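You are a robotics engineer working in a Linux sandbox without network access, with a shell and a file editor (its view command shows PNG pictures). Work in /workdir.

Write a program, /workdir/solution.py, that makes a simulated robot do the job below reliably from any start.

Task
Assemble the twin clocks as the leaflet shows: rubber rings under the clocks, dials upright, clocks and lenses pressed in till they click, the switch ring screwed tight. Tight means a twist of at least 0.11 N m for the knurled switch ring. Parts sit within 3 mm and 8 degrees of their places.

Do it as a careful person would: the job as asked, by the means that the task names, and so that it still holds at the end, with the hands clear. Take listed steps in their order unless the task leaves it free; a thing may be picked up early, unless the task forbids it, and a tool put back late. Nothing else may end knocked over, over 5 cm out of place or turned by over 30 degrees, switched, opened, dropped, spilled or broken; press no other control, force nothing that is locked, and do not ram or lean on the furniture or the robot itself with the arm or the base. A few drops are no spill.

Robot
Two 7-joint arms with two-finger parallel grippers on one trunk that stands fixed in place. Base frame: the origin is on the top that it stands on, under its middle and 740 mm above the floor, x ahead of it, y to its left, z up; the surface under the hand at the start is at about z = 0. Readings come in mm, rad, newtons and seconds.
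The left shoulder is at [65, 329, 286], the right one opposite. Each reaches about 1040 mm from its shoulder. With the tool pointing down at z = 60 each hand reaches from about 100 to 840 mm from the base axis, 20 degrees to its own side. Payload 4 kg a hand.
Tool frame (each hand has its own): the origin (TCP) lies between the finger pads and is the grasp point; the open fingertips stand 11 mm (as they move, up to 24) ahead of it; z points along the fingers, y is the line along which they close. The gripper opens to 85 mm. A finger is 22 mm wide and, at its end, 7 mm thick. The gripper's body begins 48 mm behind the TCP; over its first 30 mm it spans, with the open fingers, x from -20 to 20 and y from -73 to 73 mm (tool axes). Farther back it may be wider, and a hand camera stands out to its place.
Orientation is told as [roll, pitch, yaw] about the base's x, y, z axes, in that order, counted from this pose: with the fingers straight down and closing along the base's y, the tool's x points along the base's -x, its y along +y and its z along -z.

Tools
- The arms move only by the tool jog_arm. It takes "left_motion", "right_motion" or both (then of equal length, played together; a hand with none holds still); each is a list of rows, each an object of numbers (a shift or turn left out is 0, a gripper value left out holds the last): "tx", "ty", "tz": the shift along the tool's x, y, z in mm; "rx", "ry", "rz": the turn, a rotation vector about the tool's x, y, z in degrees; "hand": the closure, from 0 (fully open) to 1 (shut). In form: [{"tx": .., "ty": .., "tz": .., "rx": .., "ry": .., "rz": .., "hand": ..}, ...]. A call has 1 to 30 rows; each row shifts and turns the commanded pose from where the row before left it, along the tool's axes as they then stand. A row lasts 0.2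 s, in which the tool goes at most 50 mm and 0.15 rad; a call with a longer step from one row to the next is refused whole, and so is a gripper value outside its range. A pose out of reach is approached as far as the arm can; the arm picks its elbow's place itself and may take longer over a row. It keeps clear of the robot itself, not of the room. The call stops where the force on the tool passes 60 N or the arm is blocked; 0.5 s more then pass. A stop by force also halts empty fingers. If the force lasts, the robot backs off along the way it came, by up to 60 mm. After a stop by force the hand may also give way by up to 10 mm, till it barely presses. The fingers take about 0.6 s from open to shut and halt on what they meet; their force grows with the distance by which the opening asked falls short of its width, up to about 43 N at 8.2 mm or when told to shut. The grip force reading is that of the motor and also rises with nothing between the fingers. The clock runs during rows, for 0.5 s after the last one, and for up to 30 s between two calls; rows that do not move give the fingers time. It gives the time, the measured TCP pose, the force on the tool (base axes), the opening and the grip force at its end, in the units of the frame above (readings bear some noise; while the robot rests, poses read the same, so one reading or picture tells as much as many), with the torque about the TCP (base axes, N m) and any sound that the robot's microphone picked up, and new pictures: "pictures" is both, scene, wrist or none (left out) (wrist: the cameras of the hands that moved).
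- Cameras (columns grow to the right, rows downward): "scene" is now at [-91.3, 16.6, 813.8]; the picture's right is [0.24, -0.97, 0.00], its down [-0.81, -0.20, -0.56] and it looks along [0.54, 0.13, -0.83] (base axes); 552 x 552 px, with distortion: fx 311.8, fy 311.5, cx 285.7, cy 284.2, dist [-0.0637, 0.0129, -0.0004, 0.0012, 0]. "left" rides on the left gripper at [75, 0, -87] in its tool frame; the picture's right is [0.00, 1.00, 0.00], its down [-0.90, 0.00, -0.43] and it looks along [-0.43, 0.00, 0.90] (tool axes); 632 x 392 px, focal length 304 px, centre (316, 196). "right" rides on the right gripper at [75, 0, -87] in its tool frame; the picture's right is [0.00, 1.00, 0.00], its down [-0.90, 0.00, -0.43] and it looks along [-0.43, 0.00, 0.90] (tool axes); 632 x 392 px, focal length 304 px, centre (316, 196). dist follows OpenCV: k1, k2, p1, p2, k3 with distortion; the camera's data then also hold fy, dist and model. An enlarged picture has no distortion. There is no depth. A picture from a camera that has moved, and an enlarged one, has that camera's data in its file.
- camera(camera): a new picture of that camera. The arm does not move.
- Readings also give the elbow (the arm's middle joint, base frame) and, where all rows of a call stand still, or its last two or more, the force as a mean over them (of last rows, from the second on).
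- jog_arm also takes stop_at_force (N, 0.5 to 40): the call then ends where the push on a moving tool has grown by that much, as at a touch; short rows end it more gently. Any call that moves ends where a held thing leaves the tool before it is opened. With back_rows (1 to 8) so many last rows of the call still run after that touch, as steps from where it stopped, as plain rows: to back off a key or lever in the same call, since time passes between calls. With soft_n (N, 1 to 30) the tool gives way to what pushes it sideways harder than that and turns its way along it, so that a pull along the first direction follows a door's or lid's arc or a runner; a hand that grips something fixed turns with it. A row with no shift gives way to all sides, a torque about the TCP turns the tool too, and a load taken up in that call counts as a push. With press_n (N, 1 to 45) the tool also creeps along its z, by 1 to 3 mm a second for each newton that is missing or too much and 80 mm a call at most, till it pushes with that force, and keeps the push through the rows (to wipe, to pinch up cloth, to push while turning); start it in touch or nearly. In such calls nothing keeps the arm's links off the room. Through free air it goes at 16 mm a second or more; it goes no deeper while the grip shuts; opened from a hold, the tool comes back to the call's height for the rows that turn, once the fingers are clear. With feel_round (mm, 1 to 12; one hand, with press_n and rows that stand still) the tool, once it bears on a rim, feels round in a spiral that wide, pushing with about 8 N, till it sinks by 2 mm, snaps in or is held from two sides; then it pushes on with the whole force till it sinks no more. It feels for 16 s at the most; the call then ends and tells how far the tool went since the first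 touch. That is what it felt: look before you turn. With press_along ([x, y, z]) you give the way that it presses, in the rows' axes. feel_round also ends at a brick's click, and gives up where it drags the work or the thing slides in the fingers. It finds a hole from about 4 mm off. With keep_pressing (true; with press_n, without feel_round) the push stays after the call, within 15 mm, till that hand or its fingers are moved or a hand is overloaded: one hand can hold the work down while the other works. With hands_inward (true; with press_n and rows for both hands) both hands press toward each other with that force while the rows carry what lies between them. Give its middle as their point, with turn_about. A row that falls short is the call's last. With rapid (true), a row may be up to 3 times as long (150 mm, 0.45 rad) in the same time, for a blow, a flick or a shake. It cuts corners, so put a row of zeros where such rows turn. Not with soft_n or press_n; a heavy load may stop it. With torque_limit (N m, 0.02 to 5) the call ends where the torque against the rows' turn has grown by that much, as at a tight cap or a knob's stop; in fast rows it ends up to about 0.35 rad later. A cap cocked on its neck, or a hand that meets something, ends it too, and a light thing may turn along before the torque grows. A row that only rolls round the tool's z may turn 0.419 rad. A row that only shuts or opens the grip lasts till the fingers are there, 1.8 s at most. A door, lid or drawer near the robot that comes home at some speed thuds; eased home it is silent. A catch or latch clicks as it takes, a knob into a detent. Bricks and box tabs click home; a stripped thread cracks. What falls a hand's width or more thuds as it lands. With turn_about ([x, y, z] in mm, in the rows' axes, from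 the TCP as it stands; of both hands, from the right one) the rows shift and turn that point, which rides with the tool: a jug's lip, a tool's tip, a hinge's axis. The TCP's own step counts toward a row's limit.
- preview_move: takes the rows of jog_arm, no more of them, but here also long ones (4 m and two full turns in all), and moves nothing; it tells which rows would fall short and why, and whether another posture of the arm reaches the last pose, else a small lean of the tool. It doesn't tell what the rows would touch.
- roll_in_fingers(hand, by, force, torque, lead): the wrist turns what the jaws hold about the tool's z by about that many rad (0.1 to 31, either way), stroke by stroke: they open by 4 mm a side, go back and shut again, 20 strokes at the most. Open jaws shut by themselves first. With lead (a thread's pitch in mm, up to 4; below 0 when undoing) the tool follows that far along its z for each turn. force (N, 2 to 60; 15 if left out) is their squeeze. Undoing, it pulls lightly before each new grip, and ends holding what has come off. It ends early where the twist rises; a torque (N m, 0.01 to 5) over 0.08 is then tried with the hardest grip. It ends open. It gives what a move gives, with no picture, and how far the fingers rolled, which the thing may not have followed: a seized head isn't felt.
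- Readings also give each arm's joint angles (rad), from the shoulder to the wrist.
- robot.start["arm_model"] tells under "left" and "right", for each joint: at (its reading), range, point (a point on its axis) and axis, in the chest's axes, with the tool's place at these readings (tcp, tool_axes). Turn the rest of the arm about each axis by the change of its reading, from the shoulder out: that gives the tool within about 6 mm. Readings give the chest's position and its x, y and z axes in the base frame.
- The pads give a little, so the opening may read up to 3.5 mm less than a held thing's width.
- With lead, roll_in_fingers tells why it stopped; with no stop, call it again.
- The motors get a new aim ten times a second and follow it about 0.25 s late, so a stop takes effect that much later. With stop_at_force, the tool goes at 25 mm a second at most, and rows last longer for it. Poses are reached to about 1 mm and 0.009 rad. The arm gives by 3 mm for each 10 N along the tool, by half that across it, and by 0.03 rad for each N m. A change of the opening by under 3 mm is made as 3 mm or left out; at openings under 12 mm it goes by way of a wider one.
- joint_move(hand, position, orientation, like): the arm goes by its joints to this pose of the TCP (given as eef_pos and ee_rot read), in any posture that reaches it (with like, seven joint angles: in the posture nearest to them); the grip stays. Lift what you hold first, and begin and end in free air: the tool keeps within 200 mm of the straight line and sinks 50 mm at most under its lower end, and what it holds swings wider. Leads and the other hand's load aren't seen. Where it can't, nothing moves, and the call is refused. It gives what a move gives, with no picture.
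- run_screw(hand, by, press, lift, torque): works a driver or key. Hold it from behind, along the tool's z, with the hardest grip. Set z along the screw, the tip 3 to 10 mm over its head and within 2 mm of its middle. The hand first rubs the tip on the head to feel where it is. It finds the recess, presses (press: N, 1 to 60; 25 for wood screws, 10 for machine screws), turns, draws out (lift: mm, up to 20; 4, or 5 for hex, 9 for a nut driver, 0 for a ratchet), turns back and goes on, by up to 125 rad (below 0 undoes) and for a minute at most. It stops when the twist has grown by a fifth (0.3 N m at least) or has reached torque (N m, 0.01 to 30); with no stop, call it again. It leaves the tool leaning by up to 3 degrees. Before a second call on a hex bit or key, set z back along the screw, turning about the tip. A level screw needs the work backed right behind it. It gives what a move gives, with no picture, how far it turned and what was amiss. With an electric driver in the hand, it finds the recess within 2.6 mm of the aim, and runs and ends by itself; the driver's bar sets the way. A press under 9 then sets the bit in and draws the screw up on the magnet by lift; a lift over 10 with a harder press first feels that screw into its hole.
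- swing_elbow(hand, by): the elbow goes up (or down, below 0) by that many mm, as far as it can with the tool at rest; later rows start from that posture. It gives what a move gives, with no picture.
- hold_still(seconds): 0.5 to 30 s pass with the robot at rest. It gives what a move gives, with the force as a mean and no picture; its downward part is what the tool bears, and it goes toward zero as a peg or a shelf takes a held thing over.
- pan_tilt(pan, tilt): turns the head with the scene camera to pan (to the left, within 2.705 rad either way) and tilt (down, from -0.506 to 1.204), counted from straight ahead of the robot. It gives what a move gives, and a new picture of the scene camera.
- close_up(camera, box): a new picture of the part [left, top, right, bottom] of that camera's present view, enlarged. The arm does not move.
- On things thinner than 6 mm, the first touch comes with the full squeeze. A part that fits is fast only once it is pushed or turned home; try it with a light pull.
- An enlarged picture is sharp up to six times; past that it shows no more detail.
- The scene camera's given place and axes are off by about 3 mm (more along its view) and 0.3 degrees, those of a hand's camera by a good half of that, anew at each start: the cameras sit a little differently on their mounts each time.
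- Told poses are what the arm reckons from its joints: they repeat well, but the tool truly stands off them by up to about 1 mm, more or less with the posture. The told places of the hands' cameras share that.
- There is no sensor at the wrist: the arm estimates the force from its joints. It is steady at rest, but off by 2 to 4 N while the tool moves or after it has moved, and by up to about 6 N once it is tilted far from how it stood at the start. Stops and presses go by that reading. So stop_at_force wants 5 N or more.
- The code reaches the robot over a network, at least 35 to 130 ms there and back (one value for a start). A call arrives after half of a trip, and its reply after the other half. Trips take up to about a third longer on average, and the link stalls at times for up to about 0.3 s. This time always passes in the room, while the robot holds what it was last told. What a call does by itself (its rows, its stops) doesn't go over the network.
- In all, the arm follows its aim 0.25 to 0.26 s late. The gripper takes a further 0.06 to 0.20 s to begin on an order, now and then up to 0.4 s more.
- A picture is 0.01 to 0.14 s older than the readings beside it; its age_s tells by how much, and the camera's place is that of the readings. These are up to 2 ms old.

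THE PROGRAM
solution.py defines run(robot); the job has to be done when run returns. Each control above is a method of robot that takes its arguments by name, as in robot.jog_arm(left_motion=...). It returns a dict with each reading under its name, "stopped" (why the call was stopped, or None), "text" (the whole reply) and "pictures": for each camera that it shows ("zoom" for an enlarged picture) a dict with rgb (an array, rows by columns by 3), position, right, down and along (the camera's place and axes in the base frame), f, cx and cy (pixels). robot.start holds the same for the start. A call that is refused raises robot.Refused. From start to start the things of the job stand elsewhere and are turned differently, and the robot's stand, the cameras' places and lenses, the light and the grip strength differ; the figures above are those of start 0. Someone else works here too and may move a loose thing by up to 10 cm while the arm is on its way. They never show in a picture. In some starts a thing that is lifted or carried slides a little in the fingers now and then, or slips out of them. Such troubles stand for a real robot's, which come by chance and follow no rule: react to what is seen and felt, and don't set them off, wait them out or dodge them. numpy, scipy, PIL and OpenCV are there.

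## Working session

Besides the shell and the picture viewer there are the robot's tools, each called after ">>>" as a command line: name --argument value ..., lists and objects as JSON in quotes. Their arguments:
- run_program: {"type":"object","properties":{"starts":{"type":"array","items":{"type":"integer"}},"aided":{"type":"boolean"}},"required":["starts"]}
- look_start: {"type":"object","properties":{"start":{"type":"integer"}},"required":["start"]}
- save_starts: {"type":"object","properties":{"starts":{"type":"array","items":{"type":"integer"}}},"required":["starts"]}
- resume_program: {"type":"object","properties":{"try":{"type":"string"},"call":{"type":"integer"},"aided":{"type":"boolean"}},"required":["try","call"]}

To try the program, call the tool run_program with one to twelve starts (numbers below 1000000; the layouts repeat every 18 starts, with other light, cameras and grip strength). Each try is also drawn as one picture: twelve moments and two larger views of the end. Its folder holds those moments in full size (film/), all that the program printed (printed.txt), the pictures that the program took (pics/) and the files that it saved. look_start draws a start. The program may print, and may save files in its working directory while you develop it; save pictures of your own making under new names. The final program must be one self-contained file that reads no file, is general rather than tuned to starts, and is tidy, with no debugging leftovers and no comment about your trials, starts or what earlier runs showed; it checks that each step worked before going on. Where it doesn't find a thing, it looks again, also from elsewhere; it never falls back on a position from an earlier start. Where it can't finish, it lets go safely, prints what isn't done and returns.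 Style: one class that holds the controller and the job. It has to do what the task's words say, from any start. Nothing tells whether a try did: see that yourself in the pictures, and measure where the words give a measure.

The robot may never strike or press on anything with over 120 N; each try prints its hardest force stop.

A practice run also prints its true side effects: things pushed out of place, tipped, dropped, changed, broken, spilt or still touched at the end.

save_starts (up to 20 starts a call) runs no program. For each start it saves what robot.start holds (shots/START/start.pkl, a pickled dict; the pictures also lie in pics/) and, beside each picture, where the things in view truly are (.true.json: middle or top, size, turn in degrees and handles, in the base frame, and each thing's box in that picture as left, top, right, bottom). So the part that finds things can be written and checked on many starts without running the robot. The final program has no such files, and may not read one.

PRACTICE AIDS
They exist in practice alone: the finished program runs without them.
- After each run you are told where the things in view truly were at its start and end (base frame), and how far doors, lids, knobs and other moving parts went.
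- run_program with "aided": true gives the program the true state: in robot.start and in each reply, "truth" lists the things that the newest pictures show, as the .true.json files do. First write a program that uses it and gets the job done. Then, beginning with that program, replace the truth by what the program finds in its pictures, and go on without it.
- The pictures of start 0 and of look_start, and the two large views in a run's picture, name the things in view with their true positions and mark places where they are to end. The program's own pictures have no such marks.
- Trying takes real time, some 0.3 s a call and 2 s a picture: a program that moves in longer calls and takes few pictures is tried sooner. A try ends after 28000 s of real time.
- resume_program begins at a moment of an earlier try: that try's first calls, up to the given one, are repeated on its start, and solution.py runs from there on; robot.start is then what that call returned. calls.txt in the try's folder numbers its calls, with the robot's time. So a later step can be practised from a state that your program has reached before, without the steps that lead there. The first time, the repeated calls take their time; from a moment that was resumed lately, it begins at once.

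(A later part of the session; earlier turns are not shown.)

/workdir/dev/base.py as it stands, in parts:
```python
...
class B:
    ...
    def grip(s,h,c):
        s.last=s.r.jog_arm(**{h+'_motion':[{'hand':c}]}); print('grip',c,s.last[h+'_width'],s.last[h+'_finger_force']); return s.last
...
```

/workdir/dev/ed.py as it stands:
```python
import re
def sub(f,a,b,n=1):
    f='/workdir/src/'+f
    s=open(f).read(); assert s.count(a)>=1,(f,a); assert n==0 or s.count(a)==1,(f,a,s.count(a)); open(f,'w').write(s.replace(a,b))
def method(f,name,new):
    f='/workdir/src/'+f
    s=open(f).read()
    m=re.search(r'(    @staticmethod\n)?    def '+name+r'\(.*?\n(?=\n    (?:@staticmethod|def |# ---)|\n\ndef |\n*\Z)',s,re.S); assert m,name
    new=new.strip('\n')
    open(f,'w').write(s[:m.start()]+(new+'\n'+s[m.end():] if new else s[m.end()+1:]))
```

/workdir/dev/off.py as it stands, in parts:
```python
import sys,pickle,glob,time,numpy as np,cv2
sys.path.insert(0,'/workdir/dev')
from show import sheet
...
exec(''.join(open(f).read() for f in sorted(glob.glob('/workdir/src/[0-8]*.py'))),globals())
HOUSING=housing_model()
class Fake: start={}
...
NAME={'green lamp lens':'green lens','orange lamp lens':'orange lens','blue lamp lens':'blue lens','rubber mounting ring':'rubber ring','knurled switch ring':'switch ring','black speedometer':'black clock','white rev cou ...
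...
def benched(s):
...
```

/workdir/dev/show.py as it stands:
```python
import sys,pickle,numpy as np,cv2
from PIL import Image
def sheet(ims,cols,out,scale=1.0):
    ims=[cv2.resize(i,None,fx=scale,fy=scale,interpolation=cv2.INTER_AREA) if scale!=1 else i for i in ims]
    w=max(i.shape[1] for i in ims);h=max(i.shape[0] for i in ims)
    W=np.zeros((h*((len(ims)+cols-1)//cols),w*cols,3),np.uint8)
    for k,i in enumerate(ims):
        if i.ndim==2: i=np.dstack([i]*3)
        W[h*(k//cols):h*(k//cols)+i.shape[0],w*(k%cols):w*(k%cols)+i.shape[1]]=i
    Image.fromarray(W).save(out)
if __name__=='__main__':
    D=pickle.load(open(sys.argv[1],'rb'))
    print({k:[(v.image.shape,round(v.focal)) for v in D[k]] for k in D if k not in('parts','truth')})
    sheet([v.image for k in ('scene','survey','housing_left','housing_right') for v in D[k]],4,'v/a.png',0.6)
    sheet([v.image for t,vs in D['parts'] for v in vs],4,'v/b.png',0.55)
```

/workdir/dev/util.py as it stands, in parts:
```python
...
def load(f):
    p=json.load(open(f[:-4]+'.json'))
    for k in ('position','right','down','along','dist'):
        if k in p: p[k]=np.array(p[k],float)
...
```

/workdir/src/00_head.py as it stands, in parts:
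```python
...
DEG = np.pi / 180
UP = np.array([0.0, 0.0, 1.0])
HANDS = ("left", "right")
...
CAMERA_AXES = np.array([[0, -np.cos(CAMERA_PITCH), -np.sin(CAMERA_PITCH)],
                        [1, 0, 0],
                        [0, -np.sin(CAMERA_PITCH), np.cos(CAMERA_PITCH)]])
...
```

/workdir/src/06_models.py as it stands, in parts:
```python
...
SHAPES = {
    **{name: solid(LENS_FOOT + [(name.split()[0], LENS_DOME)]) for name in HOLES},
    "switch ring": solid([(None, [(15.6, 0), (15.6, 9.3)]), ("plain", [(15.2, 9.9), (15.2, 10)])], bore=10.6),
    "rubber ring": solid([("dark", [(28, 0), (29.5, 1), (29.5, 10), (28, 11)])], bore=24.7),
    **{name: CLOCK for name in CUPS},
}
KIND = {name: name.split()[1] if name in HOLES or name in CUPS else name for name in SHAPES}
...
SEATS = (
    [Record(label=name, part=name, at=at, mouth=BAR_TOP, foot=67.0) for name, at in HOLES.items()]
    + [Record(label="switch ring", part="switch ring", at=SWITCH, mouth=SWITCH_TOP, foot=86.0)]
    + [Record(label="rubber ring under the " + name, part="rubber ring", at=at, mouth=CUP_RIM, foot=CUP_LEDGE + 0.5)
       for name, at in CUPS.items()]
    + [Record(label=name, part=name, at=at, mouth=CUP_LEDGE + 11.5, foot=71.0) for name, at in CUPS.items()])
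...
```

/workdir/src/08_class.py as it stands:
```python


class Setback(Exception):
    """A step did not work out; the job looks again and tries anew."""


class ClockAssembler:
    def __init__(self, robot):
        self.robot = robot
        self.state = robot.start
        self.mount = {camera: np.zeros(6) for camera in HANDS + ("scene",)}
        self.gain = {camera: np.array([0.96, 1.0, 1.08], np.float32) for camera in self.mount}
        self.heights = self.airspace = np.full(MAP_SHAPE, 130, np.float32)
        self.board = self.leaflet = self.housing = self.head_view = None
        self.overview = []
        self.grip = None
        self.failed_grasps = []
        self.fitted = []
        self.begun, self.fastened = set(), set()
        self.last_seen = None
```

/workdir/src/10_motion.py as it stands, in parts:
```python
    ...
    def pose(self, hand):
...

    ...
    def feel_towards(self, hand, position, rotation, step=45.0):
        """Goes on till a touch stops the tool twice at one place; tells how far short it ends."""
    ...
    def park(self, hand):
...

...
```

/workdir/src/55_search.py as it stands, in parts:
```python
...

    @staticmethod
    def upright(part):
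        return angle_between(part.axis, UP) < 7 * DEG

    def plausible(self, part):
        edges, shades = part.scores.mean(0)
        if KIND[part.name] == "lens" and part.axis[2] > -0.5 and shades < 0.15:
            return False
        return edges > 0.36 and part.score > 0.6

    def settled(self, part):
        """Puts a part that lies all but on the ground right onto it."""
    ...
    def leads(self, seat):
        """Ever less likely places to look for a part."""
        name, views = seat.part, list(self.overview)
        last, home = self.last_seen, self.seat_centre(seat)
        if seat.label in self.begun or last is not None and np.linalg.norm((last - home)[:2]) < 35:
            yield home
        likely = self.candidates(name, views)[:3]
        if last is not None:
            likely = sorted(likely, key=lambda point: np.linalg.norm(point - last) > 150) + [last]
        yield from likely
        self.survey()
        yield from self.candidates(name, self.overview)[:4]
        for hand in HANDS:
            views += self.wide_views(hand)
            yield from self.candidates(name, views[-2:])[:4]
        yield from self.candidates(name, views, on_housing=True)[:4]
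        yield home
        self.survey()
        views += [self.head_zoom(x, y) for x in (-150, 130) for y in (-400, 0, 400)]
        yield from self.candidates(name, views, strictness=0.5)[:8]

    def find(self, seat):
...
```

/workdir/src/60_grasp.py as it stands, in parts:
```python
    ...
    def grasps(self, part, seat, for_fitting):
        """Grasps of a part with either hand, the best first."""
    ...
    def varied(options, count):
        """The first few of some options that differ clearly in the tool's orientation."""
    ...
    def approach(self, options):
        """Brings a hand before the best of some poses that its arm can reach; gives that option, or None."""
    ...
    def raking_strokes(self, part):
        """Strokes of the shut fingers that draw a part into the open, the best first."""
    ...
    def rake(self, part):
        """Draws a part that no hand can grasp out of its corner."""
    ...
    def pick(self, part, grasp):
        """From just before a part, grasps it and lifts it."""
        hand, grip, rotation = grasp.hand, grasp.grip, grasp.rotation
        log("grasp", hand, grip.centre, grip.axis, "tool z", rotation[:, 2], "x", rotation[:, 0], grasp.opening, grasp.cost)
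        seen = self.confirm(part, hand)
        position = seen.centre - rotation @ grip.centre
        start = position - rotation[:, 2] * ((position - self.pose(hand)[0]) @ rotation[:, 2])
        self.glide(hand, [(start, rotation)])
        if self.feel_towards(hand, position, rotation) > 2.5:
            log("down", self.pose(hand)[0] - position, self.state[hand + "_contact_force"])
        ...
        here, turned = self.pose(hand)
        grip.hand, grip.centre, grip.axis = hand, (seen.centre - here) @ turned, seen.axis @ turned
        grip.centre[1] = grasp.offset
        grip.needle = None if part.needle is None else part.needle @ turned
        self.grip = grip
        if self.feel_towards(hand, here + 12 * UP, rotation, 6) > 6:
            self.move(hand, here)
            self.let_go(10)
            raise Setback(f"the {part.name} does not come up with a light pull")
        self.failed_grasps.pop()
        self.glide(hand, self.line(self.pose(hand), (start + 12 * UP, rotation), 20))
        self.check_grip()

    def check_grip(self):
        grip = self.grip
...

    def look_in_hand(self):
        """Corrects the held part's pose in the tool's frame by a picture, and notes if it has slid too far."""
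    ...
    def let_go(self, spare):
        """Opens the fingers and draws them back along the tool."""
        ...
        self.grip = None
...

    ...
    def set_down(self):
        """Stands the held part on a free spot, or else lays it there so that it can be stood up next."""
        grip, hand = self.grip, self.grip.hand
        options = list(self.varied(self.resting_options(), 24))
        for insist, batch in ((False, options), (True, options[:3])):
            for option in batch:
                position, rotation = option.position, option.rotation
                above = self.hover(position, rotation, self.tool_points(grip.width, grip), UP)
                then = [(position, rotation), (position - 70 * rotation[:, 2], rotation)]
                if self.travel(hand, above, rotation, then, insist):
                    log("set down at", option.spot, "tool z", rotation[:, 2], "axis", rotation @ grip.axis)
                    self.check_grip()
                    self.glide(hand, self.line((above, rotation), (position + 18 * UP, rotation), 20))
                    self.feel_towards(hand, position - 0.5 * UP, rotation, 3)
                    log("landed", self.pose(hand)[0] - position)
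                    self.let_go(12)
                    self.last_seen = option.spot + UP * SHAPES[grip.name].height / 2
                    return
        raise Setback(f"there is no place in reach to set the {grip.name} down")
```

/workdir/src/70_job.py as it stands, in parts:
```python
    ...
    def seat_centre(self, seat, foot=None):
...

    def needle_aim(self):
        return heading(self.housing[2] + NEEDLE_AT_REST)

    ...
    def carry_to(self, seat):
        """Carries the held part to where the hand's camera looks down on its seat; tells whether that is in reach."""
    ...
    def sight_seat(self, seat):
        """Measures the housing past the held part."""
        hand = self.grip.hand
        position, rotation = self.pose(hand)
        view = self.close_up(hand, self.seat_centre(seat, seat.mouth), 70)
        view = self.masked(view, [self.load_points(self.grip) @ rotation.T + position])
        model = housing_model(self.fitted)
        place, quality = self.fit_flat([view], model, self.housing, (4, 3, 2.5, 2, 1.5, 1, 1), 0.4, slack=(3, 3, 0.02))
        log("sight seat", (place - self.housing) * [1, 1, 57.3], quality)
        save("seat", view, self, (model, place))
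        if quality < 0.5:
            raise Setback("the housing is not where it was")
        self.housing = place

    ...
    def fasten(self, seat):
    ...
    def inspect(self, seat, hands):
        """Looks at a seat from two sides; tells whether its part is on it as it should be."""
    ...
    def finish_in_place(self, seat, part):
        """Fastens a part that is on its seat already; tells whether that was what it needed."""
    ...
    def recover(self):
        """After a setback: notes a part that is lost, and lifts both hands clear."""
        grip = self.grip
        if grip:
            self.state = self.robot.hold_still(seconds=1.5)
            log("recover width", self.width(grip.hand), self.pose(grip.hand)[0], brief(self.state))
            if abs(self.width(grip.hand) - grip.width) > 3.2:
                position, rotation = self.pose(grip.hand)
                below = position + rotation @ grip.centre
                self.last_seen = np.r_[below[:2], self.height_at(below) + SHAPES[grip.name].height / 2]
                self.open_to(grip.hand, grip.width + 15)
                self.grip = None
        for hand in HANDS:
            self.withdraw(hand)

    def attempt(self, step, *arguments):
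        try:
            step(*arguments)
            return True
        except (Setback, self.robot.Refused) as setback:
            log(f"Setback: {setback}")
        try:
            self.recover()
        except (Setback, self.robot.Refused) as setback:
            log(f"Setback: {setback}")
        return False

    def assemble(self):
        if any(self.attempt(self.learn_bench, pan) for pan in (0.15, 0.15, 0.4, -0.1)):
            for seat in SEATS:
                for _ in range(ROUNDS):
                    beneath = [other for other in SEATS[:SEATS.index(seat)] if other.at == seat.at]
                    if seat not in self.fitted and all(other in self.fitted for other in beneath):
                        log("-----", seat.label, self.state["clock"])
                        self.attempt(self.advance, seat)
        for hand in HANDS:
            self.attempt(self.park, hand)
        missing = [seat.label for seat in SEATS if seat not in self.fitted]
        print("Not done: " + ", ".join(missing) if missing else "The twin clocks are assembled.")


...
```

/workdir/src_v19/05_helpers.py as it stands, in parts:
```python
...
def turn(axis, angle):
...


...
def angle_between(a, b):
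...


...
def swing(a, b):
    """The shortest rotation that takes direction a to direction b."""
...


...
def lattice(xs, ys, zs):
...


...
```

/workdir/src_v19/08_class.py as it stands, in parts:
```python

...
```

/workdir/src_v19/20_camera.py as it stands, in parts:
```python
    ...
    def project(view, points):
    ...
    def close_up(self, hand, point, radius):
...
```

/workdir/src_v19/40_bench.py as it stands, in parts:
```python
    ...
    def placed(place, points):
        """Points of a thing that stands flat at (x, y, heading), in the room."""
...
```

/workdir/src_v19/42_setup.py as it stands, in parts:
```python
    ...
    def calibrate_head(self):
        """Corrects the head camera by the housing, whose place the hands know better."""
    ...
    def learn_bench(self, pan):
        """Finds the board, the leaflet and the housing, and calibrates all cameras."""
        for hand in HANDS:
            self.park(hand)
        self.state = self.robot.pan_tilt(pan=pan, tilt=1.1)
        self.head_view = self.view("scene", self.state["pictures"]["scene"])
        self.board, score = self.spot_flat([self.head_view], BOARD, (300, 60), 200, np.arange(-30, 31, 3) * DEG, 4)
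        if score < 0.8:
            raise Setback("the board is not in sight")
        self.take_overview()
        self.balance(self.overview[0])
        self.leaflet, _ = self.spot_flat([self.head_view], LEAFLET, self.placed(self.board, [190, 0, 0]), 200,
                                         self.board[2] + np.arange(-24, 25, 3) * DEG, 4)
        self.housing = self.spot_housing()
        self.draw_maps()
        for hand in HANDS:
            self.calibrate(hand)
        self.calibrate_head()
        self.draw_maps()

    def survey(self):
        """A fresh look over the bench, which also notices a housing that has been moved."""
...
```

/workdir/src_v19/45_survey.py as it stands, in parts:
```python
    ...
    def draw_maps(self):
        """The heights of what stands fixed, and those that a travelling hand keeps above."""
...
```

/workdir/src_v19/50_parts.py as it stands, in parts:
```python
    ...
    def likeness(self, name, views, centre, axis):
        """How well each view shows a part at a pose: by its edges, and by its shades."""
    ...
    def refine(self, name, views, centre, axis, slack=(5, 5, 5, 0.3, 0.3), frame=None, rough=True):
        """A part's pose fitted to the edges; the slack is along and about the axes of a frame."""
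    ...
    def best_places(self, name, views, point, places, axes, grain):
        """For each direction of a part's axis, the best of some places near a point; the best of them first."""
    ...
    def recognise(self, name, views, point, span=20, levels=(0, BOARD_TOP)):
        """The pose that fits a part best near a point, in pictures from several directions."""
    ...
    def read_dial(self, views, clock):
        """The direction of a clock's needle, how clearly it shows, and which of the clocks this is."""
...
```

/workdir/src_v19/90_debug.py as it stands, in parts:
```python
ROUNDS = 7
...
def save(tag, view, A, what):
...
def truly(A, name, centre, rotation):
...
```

```bash
cd /workdir && cat > /tmp/e2.py <<'E'
import sys; sys.path.insert(0,'/workdir/dev')
from ed import *
sub('08_class.py','self.last_seen = None','self.last_seen = {}')
sub('55_search.py','last, home = self.last_seen, self.seat_centre(seat)','last, home = self.last_seen.get(name), self.seat_centre(seat)')
sub('55_search.py','''            likely = sorted(likely, key=lambda point: np.linalg.norm(point - last) > 150) + [last]
        yield from likely
''','''            yield from (point for point in likely if np.linalg.norm(point - last) < 120)
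            yield last
        yield from likely
''')
sub('60_grasp.py','self.last_seen = option.spot','self.last_seen[grip.name] = option.spot')
sub('60_grasp.py','''        """From just before a part, grasps it and lifts it."""''','''        """From just before a part, grasps it; tells whether it came up with a light pull."""''')
sub('60_grasp.py','''            raise Setback(f"the {part.name} does not come up with a light pull")
''','''            return False
''')
sub('60_grasp.py','''(start + 12 * UP, rotation), 20))
        self.check_grip()
''','''(start + 12 * UP, rotation), 20))
        self.check_grip()
        return True
''')
sub('70_job.py','self.last_seen = np.r_[below','self.last_seen[grip.name] = np.r_[below')
sub('70_job.py','''    def needle_aim(self):''','''    @staticmethod
    def beneath(seat):
        return [other for other in SEATS[:SEATS.index(seat)] if other.at == seat.at]

    def needle_aim(self):''')
sub('70_job.py','''        if quality < 0.5:
''','''        for other in self.beneath(seat):
            centre = self.placed(place, [*other.at, self.seat_centre(other)[2]])
            log("beneath", self.likeness(other.part, [view], centre, UP))
            if self.likeness(other.part, [view], centre, UP)[0, 1] < 0.1:
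                self.fitted.remove(other)
                raise Setback(f"the {other.label} is gone")
        if quality < 0.5:
''')
method('70_job.py','advance','''
    def fetch(self, seat, part):
        """Takes a part up, or else gets it to where it can be taken up next time."""
        self.begun.discard(seat.label)
        self.fastened.discard(seat.label)
        self.last_seen[part.name] = part.centre
        grasp = self.approach(self.grasps(part, seat, True)) or self.approach(self.grasps(part, seat, False))
        if not grasp:
            self.rake(part)
        elif not self.pick(part, grasp) and seat.part != "switch ring":
            self.fastened.add(seat.label)

    def advance(self, seat):
        """One round towards filling a seat; tells whether it is filled."""
        self.survey()
        if not self.grip:
            part = self.find(seat)
            if self.finish_in_place(seat, part):
                return True
            self.fetch(seat, part)
        if not self.grip:
            return False
        hand = self.grip.hand
        if self.grip.for_fitting and self.grip.name == seat.part and self.carry_to(seat):
            self.sight_seat(seat)
            self.look_in_hand()
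            if self.grip.for_fitting:
                self.fasten(seat)
                if seat.label not in self.fastened or not self.inspect(seat, [hand, *HANDS]):
                    raise Setback(f"the {seat.label} is not home")
                return True
        else:
            self.look_in_hand()
        self.set_down()
        return False
''')
method('70_job.py','attempt','''
    def attempt(self, step, *arguments):
        """Runs a step and gives its result; after a setback it gets the hands clear and gives None."""
        try:
            return step(*arguments)
        except (Setback, self.robot.Refused, ValueError, cv2.error) as setback:
            log(f"Setback: {setback}", trace(setback))
            if step != self.recover:
                self.attempt(self.recover)
        return None

    def let_down(self):
        """Lowers what is still held till it touches, beside the work, and lets go of it."""
        hand = self.grip.hand
        self.park(hand)
        position, rotation = self.pose(hand)
        self.feel_towards(hand, np.r_[position[:2], 20], rotation)
        self.let_go(12)
''')
method('70_job.py','assemble','''
    def next_seat(self, rounds):
        """The first seat in the leaflet's order that is open and still worth a try."""
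        for seat in SEATS:
            ready = all(other in self.fitted for other in self.beneath(seat))
            if seat not in self.fitted and ready and rounds.count(seat) < ROUNDS:
                return seat
        return None

    def assemble(self):
        rounds = []
        if any(self.attempt(self.learn_bench, pan) for pan in (0.15, 0.15, 0.4, -0.1)):
            while seat := self.next_seat(rounds):
                rounds.append(seat)
                log("-----", seat.label, self.state["clock"])
                if self.attempt(self.advance, seat):
                    self.fitted.append(seat)
                    self.last_seen.pop(seat.part, None)
        for step in (self.set_down, self.let_down):
            if self.grip:
                self.attempt(step)
        for hand in HANDS:
            self.attempt(self.park, hand)
        missing = [seat.label for seat in SEATS if seat not in self.fitted]
        print("Not done: " + ", ".join(missing) if missing else "The twin clocks are assembled.")
''')
sub('42_setup.py','''        self.calibrate_head()
        self.draw_maps()
''','''        self.calibrate_head()
        self.draw_maps()
        return True
''')
s=open('/workdir/src/90_debug.py').read()+'''
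def trace(e):
    import traceback
    return traceback.format_exc() if isinstance(e, (ValueError, cv2.error)) else ""
JL = open('joints.txt', 'w')
_jog = ClockAssembler.jog
def _j(self, hand, rows, **o):
    r = _jog(self, hand, rows, **o)
    p, R = self.pose(hand)
    print(round(r["clock"], 1), hand[0], len(rows), p.round(), R[:, 2], round(np.arctan2(-R[1, 0], -R[0, 0]) / DEG), np.array(r[hand + "_joint angles"]), np.array(r[hand + "_elbow"]).round(), file=JL, flush=True)
    return r
ClockAssembler.jog = _j
'''
open('/workdir/src/90_debug.py','w').write(s)
E
python /tmp/e2.py && sh build.sh && cat > dev/t2.py <<'E'
from off import *
def log(*a): pass
def prep(s):
    A,D=benched(s); S=pickle.load(open(f'/workdir/shots/{s}/start.pkl','rb')); A.state=dict(S); A.overview=D['scene'][1:]
    return A,D
def show(G,n=5):
    for g in list(ClockAssembler.varied(G,n)):
        print('    ',g.hand[0],'%.2f'%g.cost,g.position.round(),'z',g.rotation[:,2],'x',g.rotation[:,0],g.opening,*( (g.grip.centre,g.grip.axis) if hasattr(g,'grip') else (g.way,)))
if __name__=='__main__':
  for s in map(int,sys.argv[1].split(',')):
    A,D=prep(s)
    for t,vs in D['parts']:
        n=NAME[t['name']]
        if t['tilt']>3 or t['centre'][0]<160:
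            f=A.settled(A.recognise(n,vs[:3],np.array(t['centre']),12)); f.views=vs; f.needle=None
            seat=[x for x in SEATS if x.part==n][0]
            print(s,n,t['centre'],f.centre,f.axis)
            for ff in (True,False):
                t0=time.time(); G=A.grasps(f,seat,ff); print('  ',ff,len(G),'%.1fs'%(time.time()-t0)); show(G,4)
                if G: break
            if not G or s==12 and 'orange' in n:
                t0=time.time(); G=A.raking_strokes(f); print('   rake',len(G),'%.1fs'%(time.time()-t0)); show(G,6)
E
python dev/t2.py 0,2,12,15,11,6
```

```text
0 blue lens [149.0, 379.0, 12.0] [149.02 379.86  12.  ] [-0.    0.01 -1.  ]
   True 0 0.0s
   False 179 1.4s
     r 6.15 [158. 370.  26.] z [-0.58  0.65 -0.49] x [-0.33  0.37  0.87] 34.6 [-5.83  0.   18.11] [-0.87  0.    0.5 ]
     r 6.17 [155. 368.  26.] z [-0.39  0.78 -0.49] x [-0.22  0.44  0.87] 34.6 [-5.83  0.   18.11] [-0.87  0.    0.5 ]
     r 6.39 [155. 373.  30.] z [-0.43  0.49 -0.76] x [-0.51  0.57  0.65] 34.6 [-4.39  0.   19.44] [-0.64  0.    0.77]
     r 6.44 [154. 369.  29.] z [-0.29  0.58 -0.76] x [-0.34  0.68  0.65] 34.6 [-2.39  0.   20.94] [-0.64  0.    0.77]
2 orange lens [193.0, 191.0, 9.0] [193.11 191.73   9.02] [-1.   -0.02 -0.02]
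   True 0 0.0s
   False 66 1.4s
     r 3.00 [177. 191.  24.] z [ 0.88  0.01 -0.48] x [0.48 0.01 0.88] 34.6 [-4.75  0.   21.52] [-0.5   0.   -0.87]
     r 3.42 [180. 192.  28.] z [ 0.66  0.01 -0.75] x [0.75 0.01 0.66] 34.6 [-2.08  0.   22.96] [-0.77  0.   -0.64]
     r 3.60 [181. 192.  28.] z [ 0.52  0.01 -0.85] x [-0.85 -0.01 -0.52] 25.6 [-0.17  0.   22.61] [ 0.87  0.   -0.5 ]
     r 5.07 [190. 192.  28.] z [ 0.02  0.   -1.  ] x [1.   0.02 0.02] 34.6 [ 2.5   0.   19.36] [-1.  0. -0.]
2 green lens [195.0, 220.0, 9.0] [194.34 220.19   9.02] [-0.99 -0.16 -0.03]
   True 0 0.0s
   False 60 1.3s
     r 3.09 [178. 218.  23.] z [ 0.87  0.14 -0.48] x [0.47 0.08 0.88] 25.6 [-4.75  0.   21.52] [-0.5   0.   -0.87]
     r 3.66 [181. 218.  28.] z [ 0.65  0.11 -0.75] x [0.74 0.12 0.66] 25.6 [-2.08  0.   22.96] [-0.77  0.   -0.64]
     r 4.08 [181. 218.  28.] z [ 0.65  0.11 -0.75] x [-0.74 -0.12 -0.66] 25.6 [ 2.08  0.   22.96] [ 0.77  0.   -0.64]
     r 5.34 [191. 220.  28.] z [ 0.03  0.   -1.  ] x [0.99 0.16 0.03] 25.6 [ 2.5   0.   19.36] [-1.  0. -0.]
12 orange lens [41.0, 271.0, 9.0] [ 41.48 269.58   9.01] [ 0.84 -0.54 -0.02]
   True 0 0.0s
   False 2 1.1s
     r 7.50 [ 36. 261.  28.] z [ 0.12  0.23 -0.97] x [-0.53 -0.81 -0.26] 41.0 [-5.    0.   20.91] [ 0. -1.  0.]
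   rake 68 0.3s
     r -3.29 [ 15. 277.  30.] z [ 0.27  0.15 -0.95] x [-0.46 -0.84 -0.27] 0 [ 0.87 -0.5   0.  ]
     r -3.27 [ 21. 274.  30.] z [ 0.    0.31 -0.95] x [-0.5  -0.82 -0.27] 0 [ 0.87 -0.5   0.  ]
     r -3.09 [  9. 274.  31.] z [ 0.5   0.29 -0.82] x [-0.36 -0.79 -0.5 ] 0 [ 0.87 -0.5   0.  ]
     r -3.00 [ 22. 273.  30.] z [-0.29  0.5  -0.82] x [-0.55 -0.79 -0.29] 0 [ 0.87 -0.5   0.  ]
     r -2.61 [  8. 281.  30.] z [ 0.57 -0.   -0.82] x [-0.41 -0.87 -0.29] 0 [ 0.87 -0.5   0.  ]
     r -2.59 [ 20. 276.  30.] z [ 0.    0.31 -0.95] x [-0.71 -0.67 -0.22] 0 [ 0.71 -0.71  0.  ]
12 blue lens [131.0, 284.0, 12.0] [130.93 283.23  12.  ] [0. 0. 1.]
   True 0 0.0s
   False 199 1.3s
     r 0.29 [128. 286.  30.] z [-0.12  0.12 -0.98] x [ 0.7  -0.69 -0.17] 34.6 [ 6.43  0.   16.82] [-0.17  0.   -0.98]
     r 0.30 [128. 285.  30.] z [-0.15  0.09 -0.98] x [ 0.86 -0.49 -0.17] 34.6 [ 6.43  0.   16.82] [-0.17  0.   -0.98]
     r 0.30 [128. 284.  30.] z [-0.17  0.04 -0.98] x [ 0.95 -0.25 -0.17] 34.6 [ 6.43  0.   16.82] [-0.17  0.   -0.98]
     r 0.42 [129. 283.  29.] z [-0.17 -0.   -0.98] x [ 0.98  0.01 -0.17] 34.6 [ 4.43  0.   16.82] [-0.17  0.   -0.98]
15 white clock [463.0, -102.0, 26.0] [ 462.58 -101.82   26.29] [ 0.99 -0.01  0.12]
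   True 0 0.0s
   False 215 1.8s
     r 1.19 [ 482. -104.   37.] z [-0.39  0.23 -0.89] x [ 0.92  0.12 -0.38] 73 [-13.42   0.    17.34] [ 0.87  0.   -0.5 ]
     r 1.58 [ 482. -104.   37.] z [-0.39  0.23 -0.89] x [-0.92 -0.12  0.38] 73 [13.42  0.   17.34] [-0.87  0.   -0.5 ]
     r 1.72 [ 480. -109.   41.] z [-0.4   0.44 -0.8 ] x [ 0.91  0.24 -0.33] 73 [-9.42  0.   22.34] [ 0.87  0.   -0.5 ]
     r 1.76 [ 480. -102.   38.] z [-0.39  0.   -0.92] x [-0.92  0.01  0.39] 73 [11.42  0.   17.34] [-0.87  0.   -0.5 ]
15 orange lens [149.0, 230.0, 12.0] [149.82 229.91  12.07] [ 0.35 -0.17 -0.92]
   True 0 0.0s
   False 176 1.4s
     r 5.61 [153. 228.  29.] z [ 0.05 -0.02 -1.  ] x [ 0.9  -0.44  0.05] 34.6 [-4.86  0.   17.01] [0.34 0.   0.94]
     r 5.62 [156. 227.  31.] z [-0.41  0.2  -0.89] x [-0.8   0.39  0.45] 34.6 [-2.08  0.   19.75] [-0.77  0.    0.64]
     r 5.68 [156. 227.  31.] z [-0.41  0.2  -0.89] x [ 0.8  -0.39 -0.45] 34.6 [ 2.08  0.   19.75] [0.77 0.   0.64]
     r 5.71 [161. 224.  29.] z [-0.66  0.32 -0.68] x [-0.61  0.3   0.73] 34.6 [-3.65  0.   20.5 ] [-0.94  0.    0.34]
11 blue lens [149.0, 353.0, 9.0] [150.01 353.45   9.2 ] [ 0.99  0.04 -0.1 ]
   True 0 0.0s
   False 13 1.2s
     l 3.33 [167. 354.  26.] z [-0.83 -0.03 -0.56] x [-0.56 -0.02  0.83] 34.6 [-4.39  0.   23.27] [-0.64  0.   -0.77]
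     l 4.66 [163. 354.  27.] z [-0.58 -0.02 -0.81] x [ 0.81  0.03 -0.58] 34.6 [-0.17  0.   22.61] [ 0.87  0.   -0.5 ]
     r 5.61 [152. 354.  28.] z [-0.1  -0.   -0.99] x [ 0.99  0.04 -0.1 ] 34.6 [-0.5   0.   19.36] [ 1.  0. -0.]
     r 7.01 [147. 348.  30.] z [-0.11  0.26 -0.96] x [ 0.99  0.04 -0.1 ] 25.6 [ 5.5   0.   21.36] [ 1.  0. -0.]
11 rubber ring [438.0, 362.0, 20.0] [438.55 362.05  19.04] [0.51 0.   0.86]
   True 56 0.1s
     l 0.22 [440. 385.  47.] z [-0.51 -0.   -0.86] x [-0.74 -0.5   0.44] 23.7 [  0.   -27.    24.72] [ 0.  0. -1.]
     l 0.23 [435. 381.  50.] z [-0.51 -0.   -0.86] x [-0.61 -0.71  0.36] 23.7 [  0.   -27.    24.72] [ 0.  0. -1.]
     l 0.23 [431. 376.  52.] z [-0.51 -0.   -0.86] x [-0.43 -0.87  0.26] 23.7 [  0.   -27.    24.72] [ 0.  0. -1.]
     l 0.24 [429. 369.  54.] z [-0.51 -0.   -0.86] x [-0.22 -0.97  0.13] 23.7 [  0.   -27.    24.72] [ 0.  0. -1.]
6 white clock [424.0, -163.0, 27.0] [ 423.74 -161.95   26.31] [0.99 0.06 0.13]
   True 0 0.0s
   False 250 2.1s
     r 0.95 [ 443. -161.   37.] z [-0.39 -0.02 -0.92] x [ 0.92  0.06 -0.39] 73 [-13.42   0.    17.34] [ 0.87  0.   -0.5 ]
     r 0.99 [ 443. -163.   37.] z [-0.4   0.2  -0.89] x [ 0.91  0.19 -0.37] 73 [-13.42   0.    17.34] [ 0.87  0.   -0.5 ]
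     r 0.99 [ 443. -159.   37.] z [-0.37 -0.25 -0.89] x [ 0.93 -0.07 -0.37] 73 [-13.42   0.    17.34] [ 0.87  0.   -0.5 ]
     r 1.18 [ 443. -159.   37.] z [-0.37 -0.25 -0.89] x [-0.93  0.07  0.37] 73 [13.42  0.   17.34] [-0.87  0.   -0.5 ]
6 blue lens [131.0, 287.0, 12.0] [130.53 287.3   12.  ] [ 0. -0.  1.]
   True 0 0.0s
   False 192 1.4s
     r 0.29 [128. 290.  30.] z [-0.11  0.13 -0.98] x [ 0.64 -0.75 -0.17] 34.6 [ 6.43  0.   16.82] [-0.17  0.   -0.98]
     r 0.29 [128. 289.  30.] z [-0.14  0.1  -0.98] x [ 0.81 -0.55 -0.17] 34.6 [ 6.43  0.   16.82] [-0.17  0.   -0.98]
     r 0.30 [127. 288.  30.] z [-0.16  0.06 -0.98] x [ 0.93 -0.33 -0.17] 34.6 [ 6.43  0.   16.82] [-0.17  0.   -0.98]
     r 0.39 [134. 281.  31.] z [-0.08  0.16 -0.98] x [ 0.43 -0.89 -0.17] 34.6 [-3.57  0.   19.82] [-0.17  0.   -0.98]
```

```bash
cd /workdir && cat > dev/t3.py <<'E'
from off import *
A=ClockAssembler(Fake)
out=[]
for f in sorted(glob.glob('runs/01[89]*/*inhand.pkl')):
    v,w=pickle.load(open(f,'rb')); R=v.told[1]@CAMERA_AXES.T
    frame, slack = R @ swing(UP, w.axis@R), (1.5, 0.5, 2, 0.01, 0.03)
    b=A.refine(w.name,[v],w.centre,w.axis,slack,frame)
    s=max((A.refine(w.name,[v],w.centre+R[:,2]*k,w.axis,slack,frame) for k in (3,6,9)),key=lambda x:x.score)
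    if s.score>b.score+0.01: print(f[5:],w.name,'%.2f %.2f'%(b.score,s.score),(s.centre-w.centre)@R)
for f in sorted(glob.glob('runs/019*/*seat.pkl')):
    v,(m,place)=pickle.load(open(f,'rb')); A.housing=place
    r=[]
    for seat in SEATS[4:6]:
        c=A.seat_centre(seat); u=A.project(v,c)
        if abs(u[0]-316)<80: r.append(A.likeness('rubber ring',[v],c,UP)[0])
    if r: print(f[9:-9],*r,end='; ')
E
python dev/t3.py
```

```text
018_start12/013_inhand.pkl blue lens 0.91 0.94 [-0.58 -0.22  1.28]
018_start3/009_inhand.pkl blue lens 0.86 0.90 [-1.13 -0.04  1.91]
018_start3/029_inhand.pkl black clock 1.18 1.20 [-1.23 -0.25  3.34]
019_start0/006_inhand.pkl orange lens 0.97 1.00 [-0.92  0.18  2.04]
019_start0/018_inhand.pkl rubber ring 0.89 0.91 [-0.38  0.29  1.09]
019_start0/023_inhand.pkl black clock 1.16 1.20 [-1.59  0.1   3.76]
019_start0/027_inhand.pkl white clock 1.08 1.10 [-0.74  0.05  1.71]
019_start2/003_inhand.pkl green lens 0.92 0.98 [-1.54  0.32  2.09]
019_start2/004_inhand.pkl green lens 0.77 0.85 [-1.31 -0.12  2.14]
019_start2/010_inhand.pkl orange lens 0.89 0.97 [-1.51  0.3   2.27]
019_start2/025_inhand.pkl rubber ring 0.78 0.81 [-0.51 -0.37  0.91]
019_start6/006_inhand.pkl orange lens 0.84 0.86 [-0.23 -0.06  0.93]
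019_start6/015_inhand.pkl switch ring 0.89 0.90 [-0.37  0.33  0.54]
019_start7/002_inhand.pkl green lens 0.95 1.00 [-1.02  0.08  1.73]
019_start7/022_inhand.pkl rubber ring 0.90 0.91 [-0.21 -0.03  0.48]
019_start7/030_inhand.pkl white clock 0.95 0.97 [-0.47 -0.04  0.72]
019_start7/031_inhand.pkl white clock 1.04 1.06 [-1.52 -0.38  4.46]
start0/013 [ 0.65 -0.53]; start0/017 [0.09 0.07] [ 0.64 -0.51]; start0/022 [0.78 0.53] [0.09 0.05]; start0/026 [0. 0.] [0.8  0.46]; start2/005 [ 0.02 -0.08]; start2/024 [ 0.65 -0.57] [0. 0.]; start2/028 [ 0.68 -0.59]; start2/032 [0.83 0.51]; start2/033 [0.85 0.38]; start2/034 [0.83 0.49]; start2/038 [0.8  0.52]; start6/001 [0. 0.]; start6/018 [ 0.64 -0.51] [ 0.02 -0.03]; start6/022 [0. 0.] [ 0.64 -0.51]; start6/026 [0.86 0.57]; start7/009 [ 0.04 -0.03]; start7/017 [ 0.65 -0.46] [0. 0.]; start7/021 [0.25 0.15] [ 0.67 -0.47]; start7/026 [0.76 0.53]; start7/032 [0.85 0.54]; 
```

```bash
cd /workdir && cat > /tmp/e3.py <<'E'
import sys; sys.path.insert(0,'/workdir/dev')
from ed import *
sub('70_job.py','[0, 1] < 0.1:','[0, 1] < -0.1:')
method('60_grasp.py','look_in_hand','''
    def held_pose(self, name, view, centre, axis, rotation):
        """The fit of a held part: about where it was grasped, else slid down, else slid and turned in the pads."""
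        frame, down = rotation @ swing(UP, axis @ rotation), swing(UP, axis @ rotation)[2] ** 2

        def best(trials, slack):
            fits = [self.refine(name, [view], *trial, (*slack, 0.01, 0.03), frame) for trial in trials]
            return max(fits, key=lambda fit: fit.score)

        fit = best([(centre, axis)], (1.5, 0.5, 2))
        lower = best([(centre + slide * rotation[:, 2], axis) for slide in (3, 6, 9)], 0.3 + 2.7 * down)
        log("in hand", (fit.centre - centre) @ rotation, fit.scores.ravel(), "lower", (lower.centre - centre) @ rotation, lower.score)
        if (lower.centre - centre) @ rotation[:, 2] > 2.5 and lower.score > fit.score - 0.06:
            fit = lower
        places = centre + lattice(np.arange(-5, 5.1, 0.5), [0], np.arange(-3, 8.1, 0.5)) @ rotation.T
        axes = [turn(rotation[:, 1], angle * DEG) @ axis for angle in range(-40, 41, 8)]
        askew = best(self.best_places(name, [view], centre, places, axes, SHAPES[name].size / 40)[:3], (1.5, 0.5, 2))
        log("   askew", (askew.centre - centre) @ rotation, angle_between(askew.axis, axis) / DEG, askew.score)
        return askew if askew.score > fit.score + 0.15 else fit

    def look_in_hand(self):
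        """Corrects the held part's pose in the tool's frame by a picture, and notes if it has slid too far."""
        grip = self.grip
        self.check_grip()
        position, rotation = self.pose(grip.hand)
        centre = position + rotation @ grip.centre
        view = self.close_up(grip.hand, centre, SHAPES[grip.name].size + 12)
        fit = self.held_pose(grip.name, view, centre, rotation @ grip.axis, rotation)
        save("inhand", view, self, fit)
        truly(self, grip.name, centre, rotation)
        if fit.scores[0, 0] < 0.25:
            grip.for_fitting = False
            return
        grip.centre, grip.axis = (fit.centre - position) @ rotation, fit.axis @ rotation
        grip.for_fitting &= angle_between(grip.axis, -UP) < 10 * DEG and abs(grip.centre[0]) < 8
        if grip.needle is not None:
            needle, clarity, _ = self.read_dial([view], fit)
            log("needle in hand", angle_between(needle @ rotation, grip.needle) / DEG, clarity)
            grip.needle = needle @ rotation if clarity > 0.2 else grip.needle
''')
E
python /tmp/e3.py; sh build.sh; grep -B4 "needle in hand 6.64" runs/019_start6/log.txt; cat > dev/t3.py <<'E'
from off import *
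def log(*a): pass
A=ClockAssembler(Fake)
res={}
for f in sorted(glob.glob('runs/019*/*inhand.pkl')):
    v,w=pickle.load(open(f,'rb')); R=v.told[1]@CAMERA_AXES.T
    if abs(w.axis@R[:,2])<.9: continue
    for s in (0,2,4,7):
        g=A.held_pose(w.name,v,w.centre-s*R[:,2],w.axis,R)
        e=(g.centre-w.centre)@R
        res.setdefault((KIND[w.name],s),[]).append(np.r_[e,angle_between(g.axis,w.axis)/DEG])
        if '6/027' in f: print(s,e,g.score)
for k,v in sorted(res.items()): print(k,len(v),np.mean(v,0),np.abs(v).max(0))
E
python dev/t3.py
```

```text
width 55.1
in hand [0.06 0.3  3.12] [ 0.43 -0.22  0.  ] [0.52 0.52]
   slid [4.07 0.36 1.23] [ 8.23 -0.05  0.61] [0.48 0.51]
   TRUE [0.35 0.1  6.9 ] tilt 0 yaw 69.0
needle in hand 6.64 1.15Traceback (most recent call last):
  File "/workdir/dev/t3.py", line 9, in <module>
    g=A.held_pose(w.name,v,w.centre-s*R[:,2],w.axis,R)
  File "<string>", line 1430, in held_pose
NameError: name 'log' is not defined
```

```bash
cd /workdir && sed -i 's/^HOUSING=housing_model()/HOUSING=housing_model()\ndef log(*a): pass\nsave=truly=log/' dev/off.py && python dev/t3.py
```

```text
0 [-0.44  0.13  2.69] 1.1363871615693086
2 [-0.17  0.02  2.51] 1.1197766035660413
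4 [-0.16  0.02  2.44] 1.1214252507160631
7 [-0.16  0.02  2.44] 1.1214252507160631
('clock', 0) 10 [-0.14  0.03  0.43  0.24] [0.44 0.24 2.69 0.72]
('clock', 2) 10 [-0.01  0.03  0.29  0.24] [0.24 0.24 2.51 0.84]
('clock', 4) 10 [-0.06  0.02  0.42  0.22] [0.16 0.14 2.44 0.84]
('clock', 7) 10 [-0.03  0.02  0.35  0.23] [0.16 0.14 2.44 0.84]
('lens', 0) 11 [ 0.05  0.05 -0.1   0.1 ] [0.21 0.27 0.4  0.21]
('lens', 2) 11 [ 0.45  0.01 -0.86  0.08] [0.77 0.35 1.45 0.21]
('lens', 4) 11 [-0.01  0.02  0.06  0.09] [0.03 0.07 0.22 0.16]
('lens', 7) 11 [-0.01  0.02  0.06  0.09] [0.03 0.07 0.22 0.16]
('rubber ring', 0) 8 [-0.06 -0.13 -0.09  0.5 ] [0.17 0.57 0.56 1.29]
('rubber ring', 2) 8 [ 0.12 -0.23 -0.68  0.44] [0.22 0.74 1.16 0.82]
('rubber ring', 4) 8 [-0.04 -0.04  0.07  0.45] [0.12 0.11 0.43 1.03]
('rubber ring', 7) 8 [-0.03 -0.04 -0.1   0.49] [0.08 0.11 0.67 1.08]
('switch ring', 0) 4 [-0.01  0.08  0.01  0.15] [0.08 0.23 0.09 0.22]
('switch ring', 2) 4 [ 0.16  0.06 -0.28  0.13] [0.24 0.16 0.38 0.27]
('switch ring', 4) 4 [-0.01  0.03  0.04  0.12] [0.03 0.07 0.07 0.23]
('switch ring', 7) 4 [-0.01  0.03  0.04  0.12] [0.03 0.07 0.07 0.23]
```

>>> run_program --starts '[0,12,15,6]' --aided true

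```text
start 0: the program ran to its end; ended at 640 s after 487 calls; force stops 0; side effects: none; picture: runs/021_start0/film.png
truly, at the start (base frame, mm): clock housing middle [319.0, 150.0, 59.0], turned -90.0 degrees; rubber mounting ring middle [411.0, 402.0, 24.0], turned 107.0 degrees; rubber mounting ring middle [361.0, 293.0, 24.0], turned -90.0 degrees; green lamp lens middle [261.0, 340.0, 30.0], turned -90.0 degrees; orange lamp lens middle [326.0, 361.0, 30.0], turned 124.0 degrees; blue lamp lens middle [149.0, 379.0, 12.0], turned -105.0 degrees; black speedometer middle [345.0, -94.0, 42.0], turned -141.0 degrees; white rev counter middle [366.0, 5.0, 42.0], turned -115.0 degrees; knurled switch ring middle [266.0, -30.0, 23.0], turned -90.0 degrees; clocks leaflet middle [580.0, 183.0, 133.0], turned -88.0 degrees; clock parts board middle [321.0, 150.0, 13.0], turned -90.0 degrees; water tub middle [516.0, 650.0, 28.0], turned -90.0 degrees
truly, at the end (base frame, mm): clock housing middle [319.0, 151.0, 59.0], turned -90.0 degrees; rubber mounting ring middle [369.0, 201.0, 100.0], turned 104.0 degrees; rubber mounting ring middle [370.0, 101.0, 100.0], turned -90.0 degrees; green lamp lens middle [303.0, 187.0, 79.0], turned -90.0 degrees; orange lamp lens middle [303.0, 151.0, 79.0], turned 122.0 degrees; blue lamp lens middle [341.0, -35.0, 27.0], turned -141.0 degrees; black speedometer middle [369.0, 201.0, 95.0], turned -90.0 degrees; white rev counter middle [369.0, 101.0, 95.0], turned -90.0 degrees; knurled switch ring middle [252.0, 151.0, 91.0], turned -88.0 degrees; yellow duster middle [359.0, -393.0, 22.0], its own corners [[418.0, -370.0, 5.0], [465.0, -434.0, 17.0], [309.0, -335.0, 43.0], [354.0, -303.0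, 1.0]], 20% lying open; water tub middle [516.0, 650.0, 28.0], turned -90.0 degrees; clock parts board middle [321.0, 150.0, 13.0], turned -90.0 degrees; clocks leaflet middle [580.0, 183.0, 133.0], turned -88.0 degrees
Not done: blue lens

start 12: the program ran to its end; ended at 734 s after 544 calls; force stops 0; side effects: none; picture: runs/021_start12/film.png
truly, at the start (base frame, mm): clock housing middle [269.0, 50.0, 59.0], turned -90.0 degrees; rubber mounting ring middle [311.0, 285.0, 24.0], turned -90.0 degrees; rubber mounting ring middle [357.0, 198.0, 24.0], turned -106.0 degrees; green lamp lens middle [253.0, 232.0, 30.0], turned -126.0 degrees; orange lamp lens middle [41.0, 271.0, 9.0], turned -124.0 degrees; blue lamp lens middle [131.0, 284.0, 12.0], turned 42.0 degrees; black speedometer middle [271.0, -198.0, 42.0], turned -69.0 degrees; white rev counter middle [316.0, -95.0, 42.0], turned -115.0 degrees; knurled switch ring middle [216.0, -130.0, 23.0], turned -90.0 degrees; clocks leaflet middle [546.0, 42.0, 133.0], turned -85.0 degrees; clock parts board middle [271.0, 50.0, 13.0], turned -90.0 degrees
truly, at the end (base frame, mm): clock housing middle [269.0, 50.0, 59.0], turned -90.0 degrees; rubber mounting ring middle [319.0, 100.0, 100.0], turned -87.0 degrees; rubber mounting ring middle [319.0, 0.0, 100.0], turned -102.0 degrees; green lamp lens middle [253.0, 86.0, 79.0], turned -126.0 degrees; orange lamp lens middle [253.0, 50.0, 79.0], turned -76.0 degrees; blue lamp lens middle [253.0, 14.0, 79.0], turned 56.0 degrees; black speedometer middle [319.0, 100.0, 95.0], turned -90.0 degrees; white rev counter middle [319.0, 0.0, 95.0], turned -90.0 degrees; knurled switch ring middle [202.0, 50.0, 91.0],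 turned -79.0 degrees; yellow duster middle [309.0, -493.0, 22.0], its own corners [[368.0, -470.0, 5.0], [415.0, -534.0, 17.0], [259.0, -435.0, 43.0], [304.0, -403.0, 1.0]], 20% lying open; water tub middle [466.0, 550.0, 28.0], turned -90.0 degrees
The twin clocks are assembled.

start 15: the program ran to its end; ended at 662 s after 460 calls; force stops 0; side effects: none; picture: runs/021_start15/film.png
truly, at the start (base frame, mm): clock housing middle [319.0, 50.0, 59.0], turned -90.0 degrees; rubber mounting ring middle [341.0, 299.0, 24.0], turned 155.0 degrees; rubber mounting ring middle [386.0, 210.0, 24.0], turned -5.0 degrees; green lamp lens middle [301.0, 219.0, 30.0], turned 8.0 degrees; orange lamp lens middle [149.0, 230.0, 12.0], turned -140.0 degrees; blue lamp lens middle [261.0, 285.0, 30.0], turned -90.0 degrees; black speedometer middle [387.0, -201.0, 42.0], turned -178.0 degrees; white rev counter middle [463.0, -102.0, 26.0], turned -105.0 degrees; knurled switch ring middle [266.0, -130.0, 23.0], turned -90.0 degrees; clocks leaflet middle [586.0, 142.0, 133.0], turned -91.0 degrees; clock parts board middle [321.0, 50.0, 13.0], turned -90.0 degrees
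truly, at the end (base frame, mm): clock housing middle [319.0, 50.0, 59.0], turned -90.0 degrees; rubber mounting ring middle [370.0, 0.0, 100.0], turned 153.0 degrees; rubber mounting ring middle [369.0, 100.0, 100.0], turned -2.0 degrees; green lamp lens middle [303.0, 86.0, 79.0], turned 9.0 degrees; orange lamp lens middle [303.0, 50.0, 79.0], turned 87.0 degrees; blue lamp lens middle [303.0, 15.0, 80.0], turned -90.0 degrees; black speedometer middle [369.0, 100.0, 95.0], turned -90.0 degrees; white rev counter middle [369.0, 0.0, 95.0], turned -86.0 degrees; knurled switch ring middle [252.0, 50.0, 91.0], turned -88.0 degrees; yellow duster middle [359.0, -493.0, 22.0], its own corners [[418.0, -470.0, 5.0], [465.0, -534.0, 17.0], [309.0, -435.0, 43.0], [354.0, -403.0, 1.0]], 20% lying open; water tub middle [516.0, 550.0, 28.0], turned -90.0 degrees
The twin clocks are assembled.

start 6: the program ran to its end; ended at 599 s after 420 calls; force stops 0; side effects: none; picture: runs/021_start6/film.png
truly, at the start (base frame, mm): clock housing middle [294.0, 35.0, 59.0], turned 75.0 degrees; rubber mounting ring middle [339.0, 280.0, 24.0], turned 149.0 degrees; rubber mounting ring middle [384.0, 197.0, 24.0], turned 177.0 degrees; green lamp lens middle [223.0, 245.0, 30.0], turned -92.0 degrees; orange lamp lens middle [222.0, 200.0, 30.0], turned -92.0 degrees; blue lamp lens middle [131.0, 287.0, 12.0], turned -123.0 degrees; black speedometer middle [229.0, -195.0, 42.0], turned 13.0 degrees; white rev counter middle [424.0, -163.0, 27.0], turned 92.0 degrees; knurled switch ring middle [217.0, -125.0, 23.0], turned -92.0 degrees; clock parts board middle [277.0, 53.0, 13.0], turned -92.0 degrees; clocks leaflet middle [549.0, 162.0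, 133.0], turned -85.0 degrees
truly, at the end (base frame, mm): clock housing middle [295.0, 35.0, 59.0], turned 75.0 degrees; rubber mounting ring middle [233.0, 0.0, 100.0], turned 148.0 degrees; rubber mounting ring middle [259.0, 97.0, 100.0], turned -35.0 degrees; green lamp lens middle [301.0, -4.0, 79.0], turned -93.0 degrees; orange lamp lens middle [310.0, 31.0, 79.0], turned -93.0 degrees; blue lamp lens middle [319.0, 66.0, 79.0], turned -108.0 degrees; black speedometer middle [233.0, 0.0, 95.0], turned 76.0 degrees; white rev counter middle [259.0, 96.0, 95.0], turned 71.0 degrees; knurled switch ring middle [359.0, 18.0, 91.0], turned -93.0 degrees; yellow duster middle [309.0, -493.0, 22.0], its own corners [[368.0, -470.0, 5.0], [415.0, -534.0, 17.0], [259.0, -435.0, 43.0], [304.0, -403.0, 1.0]], 20% lying open; water tub middle [466.0, 550.0, 28.0], turned -90.0 degrees
The twin clocks are assembled.
```

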